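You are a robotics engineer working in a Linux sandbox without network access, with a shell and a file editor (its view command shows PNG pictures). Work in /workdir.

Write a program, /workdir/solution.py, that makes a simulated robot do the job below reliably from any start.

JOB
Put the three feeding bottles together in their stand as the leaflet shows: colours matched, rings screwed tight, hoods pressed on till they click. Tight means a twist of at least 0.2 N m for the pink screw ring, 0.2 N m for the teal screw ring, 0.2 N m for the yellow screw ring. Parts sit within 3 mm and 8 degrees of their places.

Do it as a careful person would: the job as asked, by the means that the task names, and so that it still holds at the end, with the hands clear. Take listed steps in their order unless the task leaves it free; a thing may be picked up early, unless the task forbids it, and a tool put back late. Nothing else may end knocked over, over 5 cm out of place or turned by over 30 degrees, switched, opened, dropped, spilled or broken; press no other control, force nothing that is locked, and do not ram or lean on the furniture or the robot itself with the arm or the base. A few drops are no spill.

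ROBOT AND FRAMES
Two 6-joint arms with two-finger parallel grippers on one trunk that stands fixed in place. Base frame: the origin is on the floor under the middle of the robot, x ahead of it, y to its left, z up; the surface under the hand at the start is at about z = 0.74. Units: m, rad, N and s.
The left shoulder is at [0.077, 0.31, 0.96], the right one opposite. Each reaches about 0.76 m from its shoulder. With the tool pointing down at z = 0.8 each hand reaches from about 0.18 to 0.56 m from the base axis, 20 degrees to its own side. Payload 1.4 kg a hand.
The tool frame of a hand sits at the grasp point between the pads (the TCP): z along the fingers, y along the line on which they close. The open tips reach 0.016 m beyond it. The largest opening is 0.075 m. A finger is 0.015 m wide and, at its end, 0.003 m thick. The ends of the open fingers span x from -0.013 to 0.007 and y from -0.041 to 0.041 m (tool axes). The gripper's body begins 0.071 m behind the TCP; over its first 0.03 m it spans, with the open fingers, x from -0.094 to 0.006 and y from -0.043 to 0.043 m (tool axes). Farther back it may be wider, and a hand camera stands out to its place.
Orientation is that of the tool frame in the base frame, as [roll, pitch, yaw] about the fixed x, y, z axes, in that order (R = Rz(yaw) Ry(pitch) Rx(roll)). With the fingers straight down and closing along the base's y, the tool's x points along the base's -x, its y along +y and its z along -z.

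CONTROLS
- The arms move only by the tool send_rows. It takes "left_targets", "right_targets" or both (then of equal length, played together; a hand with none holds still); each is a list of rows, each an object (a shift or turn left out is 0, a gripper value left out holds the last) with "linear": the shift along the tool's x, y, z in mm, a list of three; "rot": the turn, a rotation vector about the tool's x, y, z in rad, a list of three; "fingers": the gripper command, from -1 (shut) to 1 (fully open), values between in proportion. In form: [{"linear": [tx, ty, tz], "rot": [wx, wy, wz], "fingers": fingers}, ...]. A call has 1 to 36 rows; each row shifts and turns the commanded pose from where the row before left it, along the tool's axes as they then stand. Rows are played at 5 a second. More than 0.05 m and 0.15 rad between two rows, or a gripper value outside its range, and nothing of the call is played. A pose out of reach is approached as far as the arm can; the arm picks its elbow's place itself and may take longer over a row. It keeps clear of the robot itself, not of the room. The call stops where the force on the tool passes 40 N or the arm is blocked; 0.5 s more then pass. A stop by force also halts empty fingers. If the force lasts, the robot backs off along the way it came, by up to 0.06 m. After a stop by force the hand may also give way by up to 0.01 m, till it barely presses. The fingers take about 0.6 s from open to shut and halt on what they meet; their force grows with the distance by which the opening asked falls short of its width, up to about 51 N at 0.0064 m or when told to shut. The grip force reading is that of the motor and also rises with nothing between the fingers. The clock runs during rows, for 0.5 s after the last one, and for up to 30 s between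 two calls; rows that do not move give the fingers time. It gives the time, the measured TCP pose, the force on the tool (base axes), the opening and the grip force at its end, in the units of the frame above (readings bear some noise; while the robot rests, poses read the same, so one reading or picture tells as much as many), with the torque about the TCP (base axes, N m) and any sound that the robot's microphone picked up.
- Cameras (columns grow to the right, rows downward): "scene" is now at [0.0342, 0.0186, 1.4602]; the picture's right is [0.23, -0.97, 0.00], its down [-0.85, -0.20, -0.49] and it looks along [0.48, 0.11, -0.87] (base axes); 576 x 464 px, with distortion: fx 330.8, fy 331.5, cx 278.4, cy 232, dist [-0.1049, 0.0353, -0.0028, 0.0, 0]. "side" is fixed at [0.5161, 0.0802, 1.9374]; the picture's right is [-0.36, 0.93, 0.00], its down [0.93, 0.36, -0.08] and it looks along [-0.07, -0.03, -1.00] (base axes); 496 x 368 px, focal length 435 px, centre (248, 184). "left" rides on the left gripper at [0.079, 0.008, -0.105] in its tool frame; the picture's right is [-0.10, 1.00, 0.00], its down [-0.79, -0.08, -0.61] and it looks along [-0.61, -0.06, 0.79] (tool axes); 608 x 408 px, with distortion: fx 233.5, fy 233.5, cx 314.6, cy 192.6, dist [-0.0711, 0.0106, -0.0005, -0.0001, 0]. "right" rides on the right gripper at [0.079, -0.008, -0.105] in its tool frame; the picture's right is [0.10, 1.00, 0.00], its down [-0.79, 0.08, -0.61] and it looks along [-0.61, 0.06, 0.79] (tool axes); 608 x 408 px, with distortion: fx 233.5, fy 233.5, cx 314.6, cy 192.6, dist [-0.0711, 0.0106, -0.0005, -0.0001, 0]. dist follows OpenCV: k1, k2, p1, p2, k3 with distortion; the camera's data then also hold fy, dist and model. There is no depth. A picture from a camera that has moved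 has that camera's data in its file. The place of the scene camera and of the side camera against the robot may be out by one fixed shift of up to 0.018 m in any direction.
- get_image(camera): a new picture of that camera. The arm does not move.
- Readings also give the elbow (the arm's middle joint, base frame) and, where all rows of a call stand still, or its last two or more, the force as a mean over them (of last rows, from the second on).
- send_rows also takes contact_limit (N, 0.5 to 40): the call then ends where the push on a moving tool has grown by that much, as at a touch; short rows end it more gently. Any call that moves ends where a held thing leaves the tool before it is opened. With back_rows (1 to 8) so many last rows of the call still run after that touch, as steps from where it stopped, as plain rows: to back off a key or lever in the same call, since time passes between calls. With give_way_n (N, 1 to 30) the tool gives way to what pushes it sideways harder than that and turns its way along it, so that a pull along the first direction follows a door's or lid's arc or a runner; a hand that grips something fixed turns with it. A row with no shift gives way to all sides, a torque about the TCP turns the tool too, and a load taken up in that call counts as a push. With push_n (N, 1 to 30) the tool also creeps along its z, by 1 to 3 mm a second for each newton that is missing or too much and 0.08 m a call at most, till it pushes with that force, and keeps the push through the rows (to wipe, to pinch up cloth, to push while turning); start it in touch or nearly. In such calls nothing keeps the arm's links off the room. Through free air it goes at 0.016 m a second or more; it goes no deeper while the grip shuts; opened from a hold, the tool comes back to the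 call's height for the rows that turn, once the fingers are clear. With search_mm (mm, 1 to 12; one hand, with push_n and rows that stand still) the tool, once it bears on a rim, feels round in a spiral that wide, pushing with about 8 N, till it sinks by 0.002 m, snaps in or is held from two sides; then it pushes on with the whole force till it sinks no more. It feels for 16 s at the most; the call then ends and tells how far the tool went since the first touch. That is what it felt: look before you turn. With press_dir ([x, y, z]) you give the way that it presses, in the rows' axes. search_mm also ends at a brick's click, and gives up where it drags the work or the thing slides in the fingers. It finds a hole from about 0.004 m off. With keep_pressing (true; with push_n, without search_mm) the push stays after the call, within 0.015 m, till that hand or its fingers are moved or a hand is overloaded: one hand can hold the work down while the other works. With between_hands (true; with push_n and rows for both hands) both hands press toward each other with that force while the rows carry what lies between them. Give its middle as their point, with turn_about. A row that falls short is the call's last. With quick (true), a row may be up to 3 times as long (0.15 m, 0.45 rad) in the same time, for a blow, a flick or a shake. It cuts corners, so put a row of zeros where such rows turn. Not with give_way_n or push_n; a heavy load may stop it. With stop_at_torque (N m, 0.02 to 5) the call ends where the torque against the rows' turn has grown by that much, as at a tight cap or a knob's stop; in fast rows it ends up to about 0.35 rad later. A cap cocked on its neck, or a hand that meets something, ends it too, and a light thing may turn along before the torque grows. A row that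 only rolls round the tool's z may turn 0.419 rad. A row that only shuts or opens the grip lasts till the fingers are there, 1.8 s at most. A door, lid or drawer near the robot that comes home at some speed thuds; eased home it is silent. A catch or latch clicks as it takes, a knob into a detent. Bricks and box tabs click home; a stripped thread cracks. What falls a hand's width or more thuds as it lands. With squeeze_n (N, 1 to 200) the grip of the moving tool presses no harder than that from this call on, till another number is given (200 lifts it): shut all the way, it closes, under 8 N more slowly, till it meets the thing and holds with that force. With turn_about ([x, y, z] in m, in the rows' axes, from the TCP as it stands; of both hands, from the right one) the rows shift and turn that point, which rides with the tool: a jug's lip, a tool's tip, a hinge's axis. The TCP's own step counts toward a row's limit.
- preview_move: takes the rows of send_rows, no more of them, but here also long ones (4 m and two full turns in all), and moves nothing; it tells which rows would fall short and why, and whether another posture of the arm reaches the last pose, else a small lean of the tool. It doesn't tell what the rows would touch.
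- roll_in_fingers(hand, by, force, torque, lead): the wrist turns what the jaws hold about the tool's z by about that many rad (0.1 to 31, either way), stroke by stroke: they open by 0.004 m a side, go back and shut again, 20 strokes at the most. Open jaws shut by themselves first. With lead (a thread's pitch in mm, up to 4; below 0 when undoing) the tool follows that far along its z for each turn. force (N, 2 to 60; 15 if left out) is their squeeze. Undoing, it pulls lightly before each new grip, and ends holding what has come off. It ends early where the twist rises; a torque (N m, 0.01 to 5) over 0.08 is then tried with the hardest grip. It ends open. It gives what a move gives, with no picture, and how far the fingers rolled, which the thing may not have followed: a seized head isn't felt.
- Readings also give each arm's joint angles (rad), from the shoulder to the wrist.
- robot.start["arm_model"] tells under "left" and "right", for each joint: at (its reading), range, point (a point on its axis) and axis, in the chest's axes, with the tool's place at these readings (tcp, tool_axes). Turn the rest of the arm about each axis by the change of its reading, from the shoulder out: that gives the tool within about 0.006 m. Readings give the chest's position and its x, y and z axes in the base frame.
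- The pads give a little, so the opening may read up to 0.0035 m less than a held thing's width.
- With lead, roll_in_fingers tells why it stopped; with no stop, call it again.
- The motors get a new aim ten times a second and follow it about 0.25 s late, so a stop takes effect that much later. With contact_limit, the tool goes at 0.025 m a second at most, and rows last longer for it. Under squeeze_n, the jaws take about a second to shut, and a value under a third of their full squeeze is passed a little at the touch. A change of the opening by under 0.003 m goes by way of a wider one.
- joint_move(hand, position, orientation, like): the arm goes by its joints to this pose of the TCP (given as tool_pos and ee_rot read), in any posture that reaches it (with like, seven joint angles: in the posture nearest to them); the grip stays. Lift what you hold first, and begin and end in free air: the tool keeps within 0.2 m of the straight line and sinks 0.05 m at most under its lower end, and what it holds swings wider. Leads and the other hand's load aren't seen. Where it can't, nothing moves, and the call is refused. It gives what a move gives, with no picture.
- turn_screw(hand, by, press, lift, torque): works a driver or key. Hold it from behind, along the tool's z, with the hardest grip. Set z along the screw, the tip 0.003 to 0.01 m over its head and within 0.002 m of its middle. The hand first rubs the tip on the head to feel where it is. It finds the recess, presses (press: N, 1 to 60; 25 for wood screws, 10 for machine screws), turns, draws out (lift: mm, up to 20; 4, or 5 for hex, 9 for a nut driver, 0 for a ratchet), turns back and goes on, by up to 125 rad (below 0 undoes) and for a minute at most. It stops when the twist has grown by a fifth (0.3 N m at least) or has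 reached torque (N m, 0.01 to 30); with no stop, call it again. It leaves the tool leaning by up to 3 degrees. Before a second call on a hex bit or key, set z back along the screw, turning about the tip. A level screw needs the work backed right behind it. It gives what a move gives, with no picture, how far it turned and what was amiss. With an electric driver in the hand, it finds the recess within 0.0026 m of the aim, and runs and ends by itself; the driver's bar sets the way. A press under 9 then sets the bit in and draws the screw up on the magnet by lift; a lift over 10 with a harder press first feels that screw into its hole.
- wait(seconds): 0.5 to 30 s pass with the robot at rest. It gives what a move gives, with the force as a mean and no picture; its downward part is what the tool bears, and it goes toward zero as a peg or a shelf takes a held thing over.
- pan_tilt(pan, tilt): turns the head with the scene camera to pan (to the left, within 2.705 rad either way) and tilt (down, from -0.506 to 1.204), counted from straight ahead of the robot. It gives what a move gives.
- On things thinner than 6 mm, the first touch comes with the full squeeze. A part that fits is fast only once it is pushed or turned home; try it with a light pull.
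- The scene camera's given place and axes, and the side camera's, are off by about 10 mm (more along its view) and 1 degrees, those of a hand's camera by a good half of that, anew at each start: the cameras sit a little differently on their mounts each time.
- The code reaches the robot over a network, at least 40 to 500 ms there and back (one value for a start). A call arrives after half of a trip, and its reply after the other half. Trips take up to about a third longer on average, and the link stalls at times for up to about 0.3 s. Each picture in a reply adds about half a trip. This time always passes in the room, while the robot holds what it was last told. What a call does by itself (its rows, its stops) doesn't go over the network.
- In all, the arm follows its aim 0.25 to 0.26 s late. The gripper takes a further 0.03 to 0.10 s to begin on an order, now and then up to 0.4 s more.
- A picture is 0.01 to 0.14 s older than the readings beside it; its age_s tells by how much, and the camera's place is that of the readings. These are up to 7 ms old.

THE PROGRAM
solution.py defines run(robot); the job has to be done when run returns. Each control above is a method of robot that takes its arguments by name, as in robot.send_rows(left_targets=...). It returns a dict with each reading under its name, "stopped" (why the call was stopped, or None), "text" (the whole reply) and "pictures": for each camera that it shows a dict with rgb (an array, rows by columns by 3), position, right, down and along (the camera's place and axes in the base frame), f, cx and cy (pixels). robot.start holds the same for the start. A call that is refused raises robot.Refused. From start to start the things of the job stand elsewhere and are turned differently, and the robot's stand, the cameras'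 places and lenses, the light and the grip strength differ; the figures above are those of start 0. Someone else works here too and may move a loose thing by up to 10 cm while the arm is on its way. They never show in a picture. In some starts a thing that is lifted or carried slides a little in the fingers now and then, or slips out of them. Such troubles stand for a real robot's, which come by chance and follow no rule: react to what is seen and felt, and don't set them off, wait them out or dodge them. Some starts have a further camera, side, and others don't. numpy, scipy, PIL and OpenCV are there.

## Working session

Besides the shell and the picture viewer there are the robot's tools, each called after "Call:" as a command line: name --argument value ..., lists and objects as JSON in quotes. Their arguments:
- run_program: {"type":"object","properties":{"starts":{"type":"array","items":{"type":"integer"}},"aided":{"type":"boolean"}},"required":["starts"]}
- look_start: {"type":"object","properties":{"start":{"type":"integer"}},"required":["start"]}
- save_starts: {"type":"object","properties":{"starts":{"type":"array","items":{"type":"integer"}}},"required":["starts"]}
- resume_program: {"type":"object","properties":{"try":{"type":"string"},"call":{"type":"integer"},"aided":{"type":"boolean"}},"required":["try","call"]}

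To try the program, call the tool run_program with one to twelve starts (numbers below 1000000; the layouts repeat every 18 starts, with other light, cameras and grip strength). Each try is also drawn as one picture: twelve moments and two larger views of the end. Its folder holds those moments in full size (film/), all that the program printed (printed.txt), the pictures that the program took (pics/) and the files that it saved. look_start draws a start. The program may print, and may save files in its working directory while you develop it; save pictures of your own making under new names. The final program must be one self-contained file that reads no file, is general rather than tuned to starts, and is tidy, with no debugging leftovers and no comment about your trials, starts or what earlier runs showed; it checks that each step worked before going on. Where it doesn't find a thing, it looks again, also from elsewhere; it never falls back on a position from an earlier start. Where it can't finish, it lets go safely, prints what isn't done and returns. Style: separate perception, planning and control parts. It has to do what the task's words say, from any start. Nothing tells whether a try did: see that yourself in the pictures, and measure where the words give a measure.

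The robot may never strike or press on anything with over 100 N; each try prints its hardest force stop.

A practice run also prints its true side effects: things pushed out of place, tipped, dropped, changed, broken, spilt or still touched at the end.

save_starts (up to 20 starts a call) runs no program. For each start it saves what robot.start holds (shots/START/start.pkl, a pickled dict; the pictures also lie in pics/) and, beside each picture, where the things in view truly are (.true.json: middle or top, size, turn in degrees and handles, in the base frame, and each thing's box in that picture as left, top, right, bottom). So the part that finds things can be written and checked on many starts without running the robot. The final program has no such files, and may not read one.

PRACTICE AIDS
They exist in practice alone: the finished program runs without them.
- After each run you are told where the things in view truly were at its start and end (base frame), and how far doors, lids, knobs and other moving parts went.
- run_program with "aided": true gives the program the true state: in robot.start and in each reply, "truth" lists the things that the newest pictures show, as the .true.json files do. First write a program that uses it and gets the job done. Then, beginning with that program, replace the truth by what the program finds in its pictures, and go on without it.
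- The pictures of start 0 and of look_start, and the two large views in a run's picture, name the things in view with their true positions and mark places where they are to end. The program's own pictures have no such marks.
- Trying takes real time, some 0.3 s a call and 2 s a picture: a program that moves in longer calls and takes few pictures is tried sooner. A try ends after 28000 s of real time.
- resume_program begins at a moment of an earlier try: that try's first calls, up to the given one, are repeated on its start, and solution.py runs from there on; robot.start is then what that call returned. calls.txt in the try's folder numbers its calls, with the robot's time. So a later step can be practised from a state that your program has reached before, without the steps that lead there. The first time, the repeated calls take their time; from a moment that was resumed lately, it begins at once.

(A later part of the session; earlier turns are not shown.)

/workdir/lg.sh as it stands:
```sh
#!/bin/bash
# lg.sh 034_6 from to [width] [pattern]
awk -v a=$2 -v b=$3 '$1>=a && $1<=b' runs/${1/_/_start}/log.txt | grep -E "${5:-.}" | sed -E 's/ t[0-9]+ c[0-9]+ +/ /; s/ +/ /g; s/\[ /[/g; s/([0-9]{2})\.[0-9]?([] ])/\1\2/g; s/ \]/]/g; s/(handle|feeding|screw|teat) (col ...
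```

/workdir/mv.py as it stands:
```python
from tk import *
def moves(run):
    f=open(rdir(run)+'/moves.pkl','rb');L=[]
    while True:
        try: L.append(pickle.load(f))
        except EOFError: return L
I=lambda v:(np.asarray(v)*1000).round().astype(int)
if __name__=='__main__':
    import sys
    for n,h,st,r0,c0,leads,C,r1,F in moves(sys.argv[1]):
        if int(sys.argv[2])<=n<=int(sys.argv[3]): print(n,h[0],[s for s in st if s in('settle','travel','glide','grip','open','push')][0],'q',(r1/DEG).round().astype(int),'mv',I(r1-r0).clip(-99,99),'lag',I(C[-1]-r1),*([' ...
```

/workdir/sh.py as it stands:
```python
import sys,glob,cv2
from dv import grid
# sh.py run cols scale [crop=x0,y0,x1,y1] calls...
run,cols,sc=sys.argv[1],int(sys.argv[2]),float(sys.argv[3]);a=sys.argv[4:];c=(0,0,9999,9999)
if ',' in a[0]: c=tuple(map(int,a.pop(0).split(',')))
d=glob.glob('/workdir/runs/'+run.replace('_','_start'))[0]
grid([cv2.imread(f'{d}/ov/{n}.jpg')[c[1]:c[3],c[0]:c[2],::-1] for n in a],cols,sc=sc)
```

```bash
cd /workdir && ./lg.sh 039_69 274 345 170 "pick |settle|grip|MOVED" | grep -v PRINT | head -40; ./lg.sh 039_54 255 296 170 "pick |settle|grip|MOVED"| grep -v PRINT; ./lg.sh 039_55 318 392 170 "pick |settle|grip|MOVED|relay|glide"
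```

```text
280 pick right straw [761 -113 753] y-96 t77 true [755 -111 753] y-110 t76 site 2 cost 17 tilt 49 incl 5 [17 80 -54 15 -4. 11]
282 settle 2 [1.6 0.2 0.9] F [-0.2 -0.1 0.4] 
285 settle 3 [-0.8 -0.3 0.6] F [-1.8 -0.6 1.3] 
286 MOVED vent straw [755 -111 753] t76 [754 -107 753] t76 close_on grip set_fingers
286 grip 0.0338 [-0.5 -0.3 0.2]
297 pick right straw [759 -110 753] y-96 t76 true [754 -107 753] y-110 t76 site 2 cost 19 tilt 41 incl -41 [20 77 -45 18 -1. -92]
299 settle 2 [-1. -1.5 -4.1] F [-3.3 -1.6 0.8] 
300 MOVED teat [748 -87 760] t0 [753 -84 760] t0 close_on settle glide
300 MOVED vent straw [754 -107 753] t76 [759 -105 753] t77 close_on settle glide
302 settle 3 [2.4 1. 3.6] F [-4.8 -1.4 1.8] 
303 MOVED teat [753 -84 760] t0 [756 -81 760] t0 close_on grip set_fingers
303 MOVED vent straw [759 -105 753] t77 [768 -100 753] t76 close_on grip set_fingers
303 grip 0.0 [3.3 0.5 4.1]
309 pick right straw [766 -115 753] y-94 t76 true [768 -100 753] y-91 t76 site 2 cost 20 tilt 40 incl -40 [14 81 -57 30 21 -109]
311 settle 2 [-1.3 -0.4 -2.2] F [-3.6 -1. 0.5] 
312 settle 1 [0.7 0.3 -0.7] F [-5.1 -1. 0.7] 
313 MOVED vent straw [768 -100 753] t76 [774 -97 753] t76 close_on grip set_fingers
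313 grip 0.0 [4.4 2.4 7.8]
319 pick right straw [776 -114 751] y-88 t76 true [774 -97 753] y-87 t76 site 2 cost 27 tilt 45 incl -45 [14 78 -47 17 19 -108]
321 settle 2 [0.9 -1.5 2.8] F [-3. -0.4 0.5] 
322 MOVED teat [756 -81 760] t0 [760 -79 760] t0 close_on settle glide
324 settle 3 [1.7 0.4 3.1] F [-4.5 -1.9 0.8] 
325 MOVED teat [760 -79 760] t0 [760 -75 760] t0 close_on grip set_fingers
325 MOVED vent straw [774 -97 753] t76 [777 -89 753] t76 close_on grip set_fingers
325 grip 0.0002 [3.6 1.5 6.]
334 pick right straw [786 -92 752] y-54 t77 true [780 -88 753] y-68 t76 site 2 cost 11 tilt 55 incl -22 [15 87 -63 12 8. -33]
337 settle 3 [0.2 0.3 0.9] F [-1.9 -0.6 0.4] 
340 settle 3 [-0.8 -0.2 -1.2] F [-2.6 -1.5 1.4] 
341 grip 0.0257 [0.4 0.1 1.1]
259 pick right straw [616 -94 755] y83 t78 true [622 -88 755] y74 t80 site 2 cost 15 tilt 37 incl 22 [14 77 -52 31 10 25]
262 settle 3 [-0.1 -0.2 -0.6] F [-3. -1.6 0.5] 
265 MOVED vent straw [622 -88 755] t80 [622 -93 755] t80 close_on settle glide
266 MOVED vent straw [622 -93 755] t80 [622 -97 755] t80 close_on settle glide
267 settle 5 [-2. -0.2 -2.3] F [-4.8 -1.1 -0.8] 
268 grip 0.0345 [-1.4 -0.4 -1.8]
277 pick right straw [617 -102 755] y99 t79 true [622 -97 755] y90 t80 site 2 cost 22 tilt 41 incl 7 [15 76 -50 27 18 -11]
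279 settle 2 [-2. -1. -4.5] F [2.1 -0.2 0.2] 
281 MOVED vent straw [622 -97 755] t80 [622 -102 755] t80 close_on settle glide
284 settle 5 [-3.7 -0.4 -3.9] F [0.6 -0.4 0.2] 
294 pick right straw [615 -105 755] y88 t78 true [621 -101 755] y79 t80 site 0 cost 19 tilt 31 incl 7 [17 77 -55 38 0. 16]
296 settle 2 [-2.6 -0.2 -4.1] F [-1.9 -1. -0.3] 
322 settle 4 [1.1 0.6 2.2] F [1.4 0.8 1.] teat [502 45 909] y44 t0 true [510 51 910] y142 t0
323 glide [0.7 -0.2 -2.] F [1.2 1.3 1.6] teat [501 44 890] y44 t0 true [510 50 892] y142 t0 gap 0.033
332 PRINT The teat of the pink bottle: stopped in row 8 (right hand): the arm was blocked (hand on something outside); the commanded pose is now the measured one pick go 
338 pick right teat [738 -120 760] y0 t0 true [744 -112 760] y-54 t0 site 1 cost 14 tilt 53 incl 0 [11 82 -59 17 21 -16]
340 settle 2 [-1.1 -0.9 -2.7] F [1.9 -0.9 0.1] 
342 settle 2 [0.1 0.3 -0.2] F [2.3 0.6 0.1] 
343 grip 0.0 [3.1 0.2 8.9]
345 PRINT The teat of the pink bottle: the fingers did not close well on the white teat pick close_on
350 pick right teat [740 -118 759] y0 t1 true [744 -112 760] y-55 t0 site 1 cost 16 tilt 59 incl -13 [10 81 -53 10 33 -38]
353 settle 3 [2. 0.3 2.7] F [0.6 -0.1 0.3] 
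356 settle 3 [1.7 1. 2.5] F [2.6 0.6 0.5] 
357 MOVED teat [744 -112 760] t0 [746 -111 762] t6 close_on grip set_fingers
357 grip 0.0128 [-0.2 1. -0.7]
358 glide [-3.6 -1.7 -6.8] F [4.1 0.9 -0.8] teat [732 -119 782] y45 t14 true [739 -109 783] y-55 t6 gap 0.0126
359 relay [358 294 759]
364 settle 2 [-0.1 -1.1 -1.6] F [0.3 0.2 -0.3] teat [358 293 764] y45 t0 true [368 296 765] y-58 t1
365 glide [0.3 -0.8 0.7] F [-0.8 -1.7 0.7] teat [359 293 759] y44 t0 true [368 296 760] y-58 t1 gap 0.0126
367 relay done teat [359 293 759] y45 t0 true [368 296 760] y-58 t0
372 pick left teat [361 293 759] y0 t0 true [368 296 760] y-58 t0 site 0 cost -0.8 tilt 5 incl 0 [-1. 29 33 23 1. -9.]
376 settle 4 [-7.9 0.4 -4.1] F [1.6 0.8 0.7] 
376 PRINT The teat of the pink bottle: the left hand is held off its aim pick close_on settle
380 pick left teat [361 292 759] y0 t0 true [368 296 760] y-58 t0 site 0 cost -0.5 tilt 11 incl 0 [-1. 25 39 17 7. -38]
382 settle 2 [-2.3 0.6 -0.] F [-1.7 0.3 0.4] 
384 settle 2 [-0.4 0.2 -0.3] F [-0.2 0. -0.4] 
385 grip 0.0336 [-0.2 0.1 0.3]
386 glide [-1.2 0.1 2.1] F [-0.3 -0.5 -0.8] teat [360 293 791] y34 t0 true [366 297 793] y-58 t0 gap 0.0336
```

```bash
cd /workdir && python3 mv.py 039_55 328 333 L| sed -E 's/ +/ /g; s/\[ /[/g'; python3 mv.py 039_55 368 384 L | sed -E 's/ +/ /g; s/\[ /[/g'; ./lg.sh 039_55 328 338 200; python3 sh.py 039_55 3 0.8 330 334 335 336 338 372 2>&1 | tail -1
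```

```text
328 r travel q [7 76 -52 5 23 -21] mv [-99 99 -23 -99 99 -99] lag [-3 3 29 -23 8 0] L [-4 -21 -15 -12 -2 -12] [4 9 18 9 8 3]
331 r open q [7 76 -51 5 23 -21] mv [-1 -3 14 -1 2 -2] lag [1 -3 -13 0 1 -2] L [-4 -21 -15 -12 -2 -12] [4 9 18 9 8 3]
332 r travel q [12 80 -60 15 22 -19] mv [84 67 -99 99 -24 32] lag [3 9 -65 22 -1 4] L [-4 -21 -15 -12 -2 -12] [4 9 18 9 8 3]
333 r travel q [8 68 -49 6 30 -41] mv [-56 -99 99 -99 99 -99] lag [-8 24 24 20 8 -13] L [-4 -21 -15 -12 -2 -12] [4 9 18 9 8 3]
368 r travel q [1 -36 6 46 0 -3] mv [-99 -99 99 99 99 -44] lag [-10 -2 6 7 4 3] L [-5 -17 -11 -6 -6 -6] [4 16 9 8 3 5]
369 l travel q [3 23 36 30 -4 5] mv [-99 99 99 -99 -85 53] lag [-1 20 -11 -9 -6 2] L [-5 -13 -17 -14 -10 -9] [4 13 15 5 7 10]
371 l travel q [0 22 33 29 2 -7] mv [-55 -19 -53 -14 99 -99] lag [-7 20 -14 -9 5 -11] L [-5 -13 -17 -14 -10 -9] [4 13 15 5 7 10]
373 l settle q [-1 26 33 24 1 -7] mv [-3 74 3 -90 -7 -5] lag [-7 17 -24 -13 -7 -5] L [-5 -13 -17 -14 -10 -9] [4 13 15 5 7 10]
374 l settle q [-1 26 34 24 2 -7] mv [-2 -3 18 1 3 8] lag [-6 22 -10 -12 3 6] L [-6 -13 -22 -13 -8 -7] [4 15 15 5 7 10]
375 l settle q [0 26 34 23 1 -7] mv [5 5 2 -4 -2 -3] lag [-4 21 -17 -7 -5 -7] L [-6 -13 -22 -13 -8 -7] [4 19 10 5 7 7]
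376 l settle q [-1 26 33 24 2 -7] mv [-3 7 -11 5 2 0] lag [-3 15 -11 -8 -1 -3] L [-6 -13 -22 -9 -8 -7] [4 20 5 5 7 7]
377 l travel q [3 17 45 22 0 -33] mv [62 -99 99 -22 -33 -99] lag [2 24 -15 -13 -15 -4] L [-6 -13 -22 -9 -8 -7] [4 17 1 5 7 7]
379 l travel q [-1 18 37 24 8 -37] mv [-71 7 -99 34 99 -63] lag [0 23 -11 -15 2 1] L [-6 -13 -22 -9 -8 -7] [4 17 1 5 7 7]
381 l settle q [-1 22 39 18 8 -36] mv [9 77 28 -99 -2 8] lag [7 16 -11 -13 -10 7] L [-6 -13 -22 -9 -8 -7] [4 17 1 5 7 7]
382 l settle q [0 22 38 19 8 -36] mv [5 -2 -11 5 -5 0] lag [3 18 -4 -20 -6 0] L [-6 -13 -22 -11 -9 -7] [6 17 -4 5 7 7]
383 l settle q [-1 25 40 15 8 -36] mv [-6 50 22 -74 4 0] lag [-3 18 -11 -16 4 2] L [-6 -13 -22 -16 -7 -7] [4 17 -4 5 7 7]
384 l settle q [-1 25 39 14 8 -36] mv [-1 2 -6 -1 -1 -1] lag [-4 17 -9 -15 -5 2] L [-5 -13 -22 -16 -7 -7] [4 18 -8 5 5 7]
330 look right 1 d [-0.2 0.8 0.5] bad
332 ! {'stopped in row 8 (right hand)': 'the arm was blocked (hand on something outside); the commanded pose is now the measured one'}
332 PRINT The teat of the pink bottle: stopped in row 8 (right hand): the arm was blocked (hand on something outside); the commanded pose is now the measured one pick go travel follow
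332 TASK teat [740 -121 760] y0 t0 true [744 -112 760] y-54 t0 -> pink MB 330
335 look right 6 d [-0.9 1.3 -0.5] bad blue_straw(0.7 0.00 0.2 0) white_teat(0.8 0.44 0.9 1)
338 look right 0 d [0. 0. 0.] bad white_teat(1.0 0.25 0.5 4)
338 pick right teat [738 -120 760] y0 t0 true [744 -112 760] y-54 t0 site 1 cost 14 tilt 53 incl 0 [11 82 -59 17 21 -16]
TypeError: 'NoneType' object is not subscriptable
```

```bash
cd /workdir && ./lg.sh 039_63 1085 1132 170 "pick |settle|grip|MOVED|relay|glide|HELD|found|!" | grep -v PRINT | head -40; echo;  ./lg.sh 039_63 270 283 170 "pick |grip|MOVED|relay|glide|HELD|!"; ./lg.sh 039_63 330 346 170 "pick |grip|MOVED|relay|glide|HELD|!|found"
```

```text
1088 pick right hood [786 -312 765] y0 t0 - site 1 cost 26 tilt 61 incl -27 [-4. 90 -64 7. 23 -44]
1089 settle 1 [-0.1 0. 0.9] F [-4.5 0.5 1.] 
1092 settle 3 [-1.5 0.3 1.1] F [-2.9 0.6 1.5] 
1093 grip 0.0526 [1.5 0.7 3.3]
1094 glide [-2.2 2.3 -7.5] F [3.7 -0.2 -1.] hood [777 -303 786] y30 t26 - gap 0.0509
1095 look right 2 d [0. 0. -0.] bad HELD [10 0.2 9.2] [-53 -3.2 -21]
1095 relay [430 199 772]
1096 ! {'heard': 'thud', 'stopped in row 15 (right hand)': 'the held thing left the tool; the commanded pose is now the measured one'}
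1097 grip 0.0 [1.8 -0.8 1.1]
1100 found hood [721 -84 766] y165 t95 -
1107 found hood [711 -88 776] y-20 t26 -
1110 MOVED vent straw [562 -1 841] t0 [558 4 842] t3 pick open set_fingers
1110 MOVED teat [563 -1 892] t0 [556 7 893] t3 pick open set_fingers
1110 MOVED bottle [562 -1 808] t0 [559 2 809] t3 pick open set_fingers
1110 MOVED collar [563 -1 825] t0 [559 3 826] t3 pick open set_fingers
1111 MOVED vent straw [558 4 842] t3 [561 -1 841] t0 pick go travel
1111 MOVED teat [556 7 893] t3 [561 -1 892] t0 pick go travel
1111 MOVED bottle [559 2 809] t3 [562 -1 808] t0 pick go travel
1111 MOVED collar [559 3 826] t3 [562 -1 825] t0 pick go travel
1113 pick right hood [711 -88 777] y-20 t26 - site 1 cost 6.9 tilt 61 incl 7 [12 77 -43 1. 31 -10]
1115 settle 2 [0.2 1.9 4.2] F [0. -0.2 0.5] 
1118 settle 3 [1.4 0.3 3.2] F [-2.3 -0.9 1.9] 
1119 grip 0.0524 [2.3 0.8 5.]
1120 glide [-2.4 -1.1 -8.1] F [-2.1 -0.5 -1.] hood [711 -93 798] y27 t25 - gap 0.0507
1121 look right 7 d [0. -0.2 0.1] bad yellow_hood(0.0 0.00 0.0 0) HELD [13 0. 12] [-34 -0. -45]
1121 relay [430 103 766]
1122 ! {'stopped in row 10 (right hand)': 'the held thing left the tool; the commanded pose is now the measured one'}
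1123 grip 0.0 [0.1 -0.4 -3.9]
1126 found hood [651 -73 766] y19 t94 -

270 pick right straw [617 -129 761] y-9 t80 true [609 -118 761] y-9 t82 site 2 cost 7.5 tilt 27 incl 20 [5. 58 -13 22 16 101]
278 grip 0.0255 [0.2 0.3 0.4]
279 glide [-3.3 -1.9 -8.2] F [1.7 0.4 0.] straw [602 -130 780] y-24 t80 true [593 -118 780] y-5 t81 gap 0.0255
280 look right 5 d [-0. -1.1 -0.4] bad HELD [36 -1.1 31] [-50 1.6 -27]
281 MOVED vent straw [593 -118 780] t81 [626 -157 757] t76 aim go travel
281 ! {'stopped in row 8 (right hand)': 'the held thing left the tool; the commanded pose is now the measured one'}
282 grip 0.0 [-0.6 -2.4 -0.7]
336 MOVED vent straw [411 87 755] t79 [410 84 754] t76 close_on grip set_fingers
336 grip 0.0407 [-0.4 0.3 -0.2]
337 glide [-0.6 0.9 -0.8] F [-0.5 -0.1 -1.7] straw [419 76 782] y-120 t77 true [409 85 783] y-151 t76 gap 0.0407
338 look left 11 d [0.3 0.2 0.3] bad blue_straw(1.0 0.00 0.1 0) HELD [-20 -0. 32] [29 0.1 -49]
340 look left 6 d [0.6 0.1 0.1] bad HELD [-20 -0.2 33] [29 0.3 -49]
341 MOVED vent straw [429 283 866] t33 [470 217 781] t180 hover go travel
341 ! {'stopped in row 10 (left hand)': 'the held thing left the tool; the commanded pose is now the measured one'}
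342 grip 0.0004 [-2.3 -0.5 -0.3]
345 found straw [502 214 754] y-73 t76 true [470 217 781] y97 t180
```

```bash
cd /workdir && ./lg.sh 039_68 222 234 170 "pick |settle|grip|MOVED|put|glide|HELD|seat|!" | grep -v PRINT; echo; ./lg.sh 039_68 322 369 170 "pick |settle|grip|MOVED|put|glide|HELD|seat|!" | grep -v PRINT; ls runs/039_start68/ov | sort -n | awk '$1+0>224 && $1+0<235 || $1+0>343 && $1+0<370' | tr '\n' ' '
```

```text
324 pick left straw [453 253 842] y0 t11 true [455 217 869] y-12 t72 site 2 cost 4.0 tilt 2 incl -2 [-0. 29 -0. 60 1. -83]
326 settle 2 [0.9 -0.1 0.1] F [0.1 -0.6 0.1] 
328 settle 2 [0.5 -0.5 0.3] F [-0.4 -0.3 0.9] 
329 MOVED vent straw [455 217 869] t72 [458 215 869] t70 close_on grip set_fingers
329 grip 0.0253 [-0.2 0.4 0.1]
330 MOVED vent straw [458 215 869] t70 [455 217 955] t70 assemble pick glide
330 glide [1. 0.6 1.4] F [-1.3 -0.2 -1.3] straw [451 254 928] y56 t11 true [455 217 955] y-11 t70 gap 0.0253
331 look left 6 d [0.1 0.1 -0.1] bad pink_collar(0.8 0.33 0.5 0) HELD [25 -1.7 41] [-36 2.7 -44]
333 look left 14 d [0.5 0.2 0.4] bad pink_collar(0.9 0.12 0.6 0) HELD [26 -1.7 39] [-37 2.8 -43]
333 put [450 255 840] tilt 40 bottle [450 255 807] y-7 t0 true [459 250 808] y13 t0
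335 look left 12 d [-0.5 0.3 -0.7] bad pink_collar(0.7 0.12 0.7 0) HELD [26 -1.6 39] [-37 2.6 -43]
339 settle 4 [-0.4 -1.8 -0.4] F [-0.7 -0.2 0.8] straw [450 254 870] y-37 t0 true [441 252 876] y-113 t30
340 MOVED bottle [459 250 808] t0 [465 250 810] t7 put_on lower glide
340 MOVED collar [459 250 825] t0 [466 250 827] t7 put_on lower glide
340 glide [-0.1 0.7 1.8] F [-1. 0.6 3.3] straw [450 256 856] y-37 t0 true [441 255 861] y-113 t30 gap 0.0253
341 MOVED bottle [465 250 810] t7 [459 250 808] t0 let_go open set_fingers
341 MOVED collar [466 250 827] t7 [460 250 825] t0 let_go open set_fingers
341 MOVED vent straw [441 255 861] t30 [428 257 870] t74 let_go open set_fingers
342 put done straw [450 255 840] y-37 t0 true [428 257 870] y-107 t74
344 seat False 0.07 straw [451 255 840] y-37 t0 true [428 257 870] y-107 t74
346 seat True 0.03 ASKEW [454 272 846] t25 straw [451 255 840] y-37 t0 true [428 257 870] y-107 t74
348 seat True 0.26 ASKEW [452 260 840] t12 straw [451 255 840] y-37 t0 true [428 257 870] y-107 t74
357 pick left straw [450 261 839] y-37 t18 true [428 257 870] y-107 t74 site 2 cost 7.6 tilt 0 incl 0 [-10 42 -20 70 -1. 28]
359 settle 2 [-0.6 0.2 1.5] F [-1.5 0.3 -0.4] 
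360 MOVED vent straw [428 257 870] t74 [432 261 872] t77 close_on settle glide
360 settle 1 [-0.2 -0.1 0.8] F [1.9 -1. -0.2] 
361 grip 0.0349 [0.1 -0.1 0.1]
363 MOVED vent straw [432 261 872] t77 [432 251 871] t75 pick close_on glide
225.jpg 227.jpg 229.jpg 231.jpg 233.jpg 344.jpg 346.jpg 348.jpg 350.jpg 352.jpg 354.jpg 357.jpg 365.jpg 367.jpg 369.jpg 
```

```bash
cd /workdir && ./lg.sh 039_68 198 233 170 "pick |settle|grip|MOVED|put|glide|HELD|seat|!" | grep -v PRINT; python3 sh.py 039_68 3 0.8 213 215 217 229 231 233 2>&1 | tail -1;  ls runs/039_start68/ov | sort -n | awk '$1+0>198 && $1+0<226' | tr '\n' ' '
```

```text
198 MOVED vent straw [458 235 874] t33 [459 232 866] t34 put_on lower glide
198 glide [-0.6 -1.4 3.1] F [-1.1 -0.8 0.4] straw [450 254 857] y67 t1 true [459 232 866] y-3 t34 gap 0.0404
199 MOVED bottle [459 254 810] t5 [459 250 808] t0 let_go open set_fingers
199 MOVED collar [458 256 827] t5 [459 250 825] t0 let_go open set_fingers
199 MOVED vent straw [459 232 866] t34 [455 217 869] t72 let_go open set_fingers
200 put done straw [451 256 840] y67 t0 true [455 217 869] y-12 t72
202 seat False 0.13 straw [451 255 840] y67 t0 true [455 217 869] y-12 t72
204 seat False 0.05 straw [451 256 840] y67 t0 true [455 217 869] y-12 t72
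206 seat False 0.11 straw [451 255 840] y67 t0 true [455 217 869] y-12 t72
TypeError: 'NoneType' object is not subscriptable
202.jpg 204.jpg 206.jpg 208.jpg 210.jpg 212.jpg 214.jpg 216.jpg 218.jpg 220.jpg 223.jpg 225.jpg 
```

```bash
cd /workdir && ./lg.sh 039_68 178 197 190 "pick |settle|grip|MOVED|put|glide|HELD|seat|!|found" | grep -v PRINT; python3 sh.py 039_68 3 0.8 $(ls runs/039_start68/ov | sort -n | awk '$1+0>181 && $1+0<207 {print $1+0}' | tail -6) 2>&1 | tail -1
```

```text
178 seat True 0.92 collar [451 256 824] y-89 t0 true [459 250 825] y90 t0
183 pick left straw [328 -5. 753] y-145 t77 true [336 -11 753] y-149 t76 site 0 cost -1.4 tilt 52 incl 0 [-46 30 61 -52 -8. 5.]
185 settle 2 [1.3 -1.1 0.5] F [-0.1 0.6 0.9] 
186 settle 1 [-0. 0.2 -1.2] F [-0.3 1.8 0.6] 
187 grip 0.0404 [1.1 -0.7 1.7]
188 glide [-0.3 0.3 0.9] F [-0.2 0.4 -2.] straw [329 -4.5 784] y-125 t77 true [336 -10 784] y-149 t76 gap 0.0404
189 look left 10 d [0. -0.2 0.1] bad blue_straw(1.0 0.41 0.2 0) HELD [-13 -0. 32] [23 0.1 -52]
191 look left 8 d [-0.3 -0.1 0.1] bad HELD [-27 -2.1 33] [45 3.5 -34]
191 put [451 256 840] tilt 52 bottle [451 256 807] y-7 t0 true [460 250 808] y14 t0
192 MOVED vent straw [524 207 892] t22 [461 243 937] t29 hover go travel
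193 look left 13 d [0.2 0.4 0.1] bad HELD [-21 -2.5 29] [38 4.6 -42]
195 MOVED collar [461 251 827] t0 [460 248 826] t3 lower settle glide
195 MOVED vent straw [461 235 891] t23 [462 232 889] t28 lower settle glide
196 MOVED collar [460 248 826] t3 [459 253 826] t2 lower settle glide
196 MOVED vent straw [462 232 889] t28 [461 233 877] t34 lower settle glide
197 MOVED bottle [459 250 808] t1 [459 254 810] t5 lower settle glide
197 MOVED collar [459 253 826] t2 [458 256 827] t5 lower settle glide
197 MOVED vent straw [461 233 877] t34 [458 235 874] t33 lower settle glide
197 settle 4 [-2.3 1.6 -3.8] F [-1. -1.4 0.5] straw [449 257 867] y67 t1 true [458 235 874] y-3 t33
```

View /workdir/v/a.png

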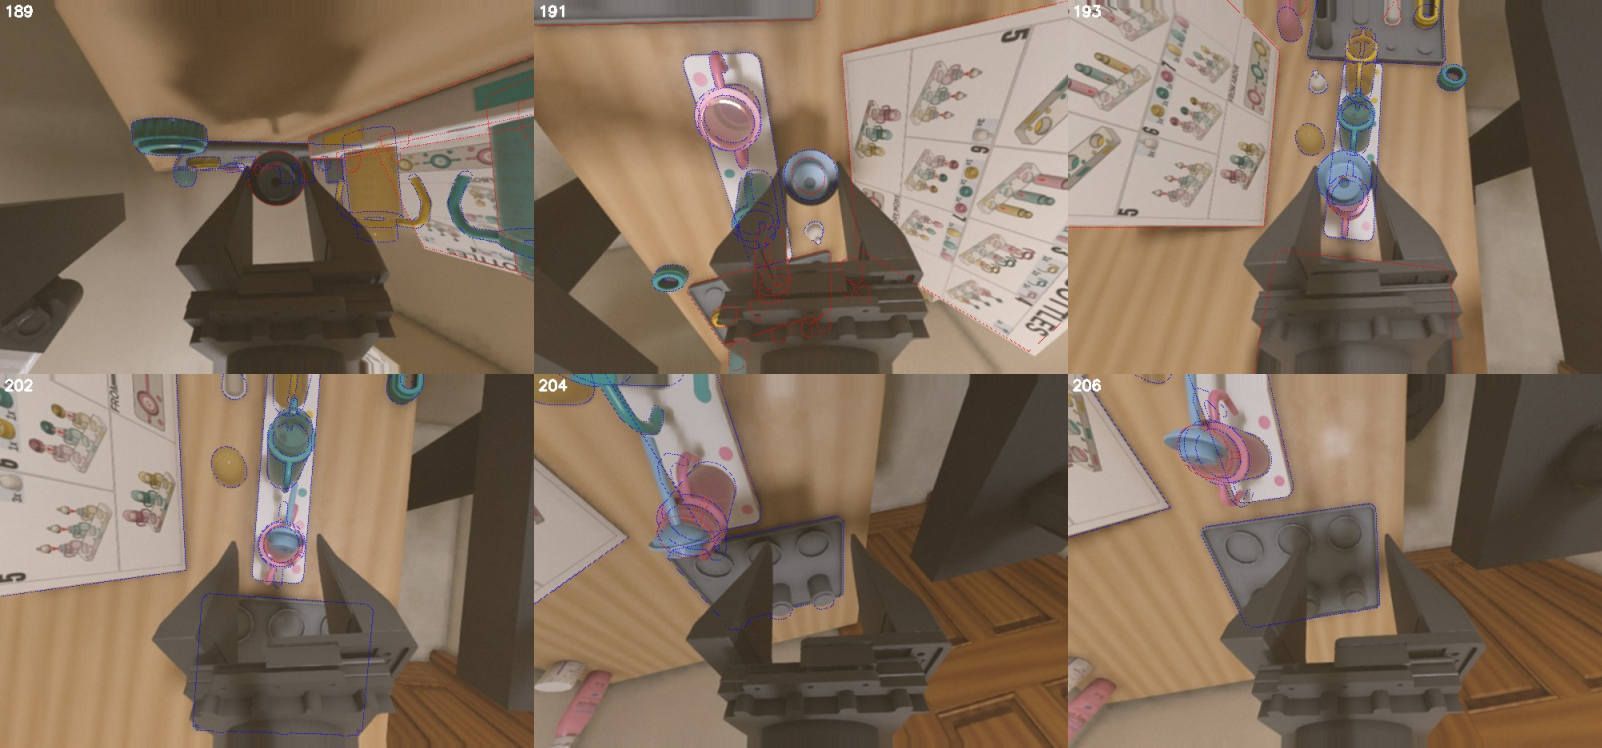

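```bash
cd /workdir && ./lg.sh 039_69 275 334 150 "look|found" | head -24; python3 sh.py 039_69 3 0.8 277 280 307 309 317 319 2>&1 | tail -1
```

```text
275 look right 0 d [0. 0. 0.] bad blue_straw(1.0 0.24 0.2 0)
277 look right 2 d [-0.1 -0.1 -0.3] bad
280 look right 2 d [0.5 -0.6 0.6] bad
290 look right 0 d [0. 0. 0.] bad blue_straw(1.0 0.28 0.3 1) white_teat(0.8 0.27 0.3 1)
293 look right 0 d [0. 0. 0.] bad blue_straw(1.0 0.25 0.2 1) white_teat(0.7 0.29 0.4 0)
295 look right 2 d [-0.9 -0.6 -2.] bad
297 look right 2 d [0.2 -0.3 0.1] bad
307 look right 2 d [-0.4 -3.5 -2.4] bad
309 look right 0 d [0. 0. 0.] bad blue_straw(1.0 0.11 0.2 8) white_teat(0.7 0.15 0.2 1)
317 look right 2 d [-0.1 -3.7 -2.6] bad
319 look right 0 d [0. 0. 0.] bad blue_straw(1.0 0.16 0.3 8) white_teat(0.7 0.25 0.2 3)
330 look right 0 d [0. 0. 0.] bad blue_straw(1.0 0.26 0.9 10)
330 found straw [784 -90 755] y-53 t78 true [780 -88 753] y-68 t76
332 look right 2 d [-0.3 -0.9 -1.1] bad
334 look right 3 d [0.5 -0.3 0.6] bad
```

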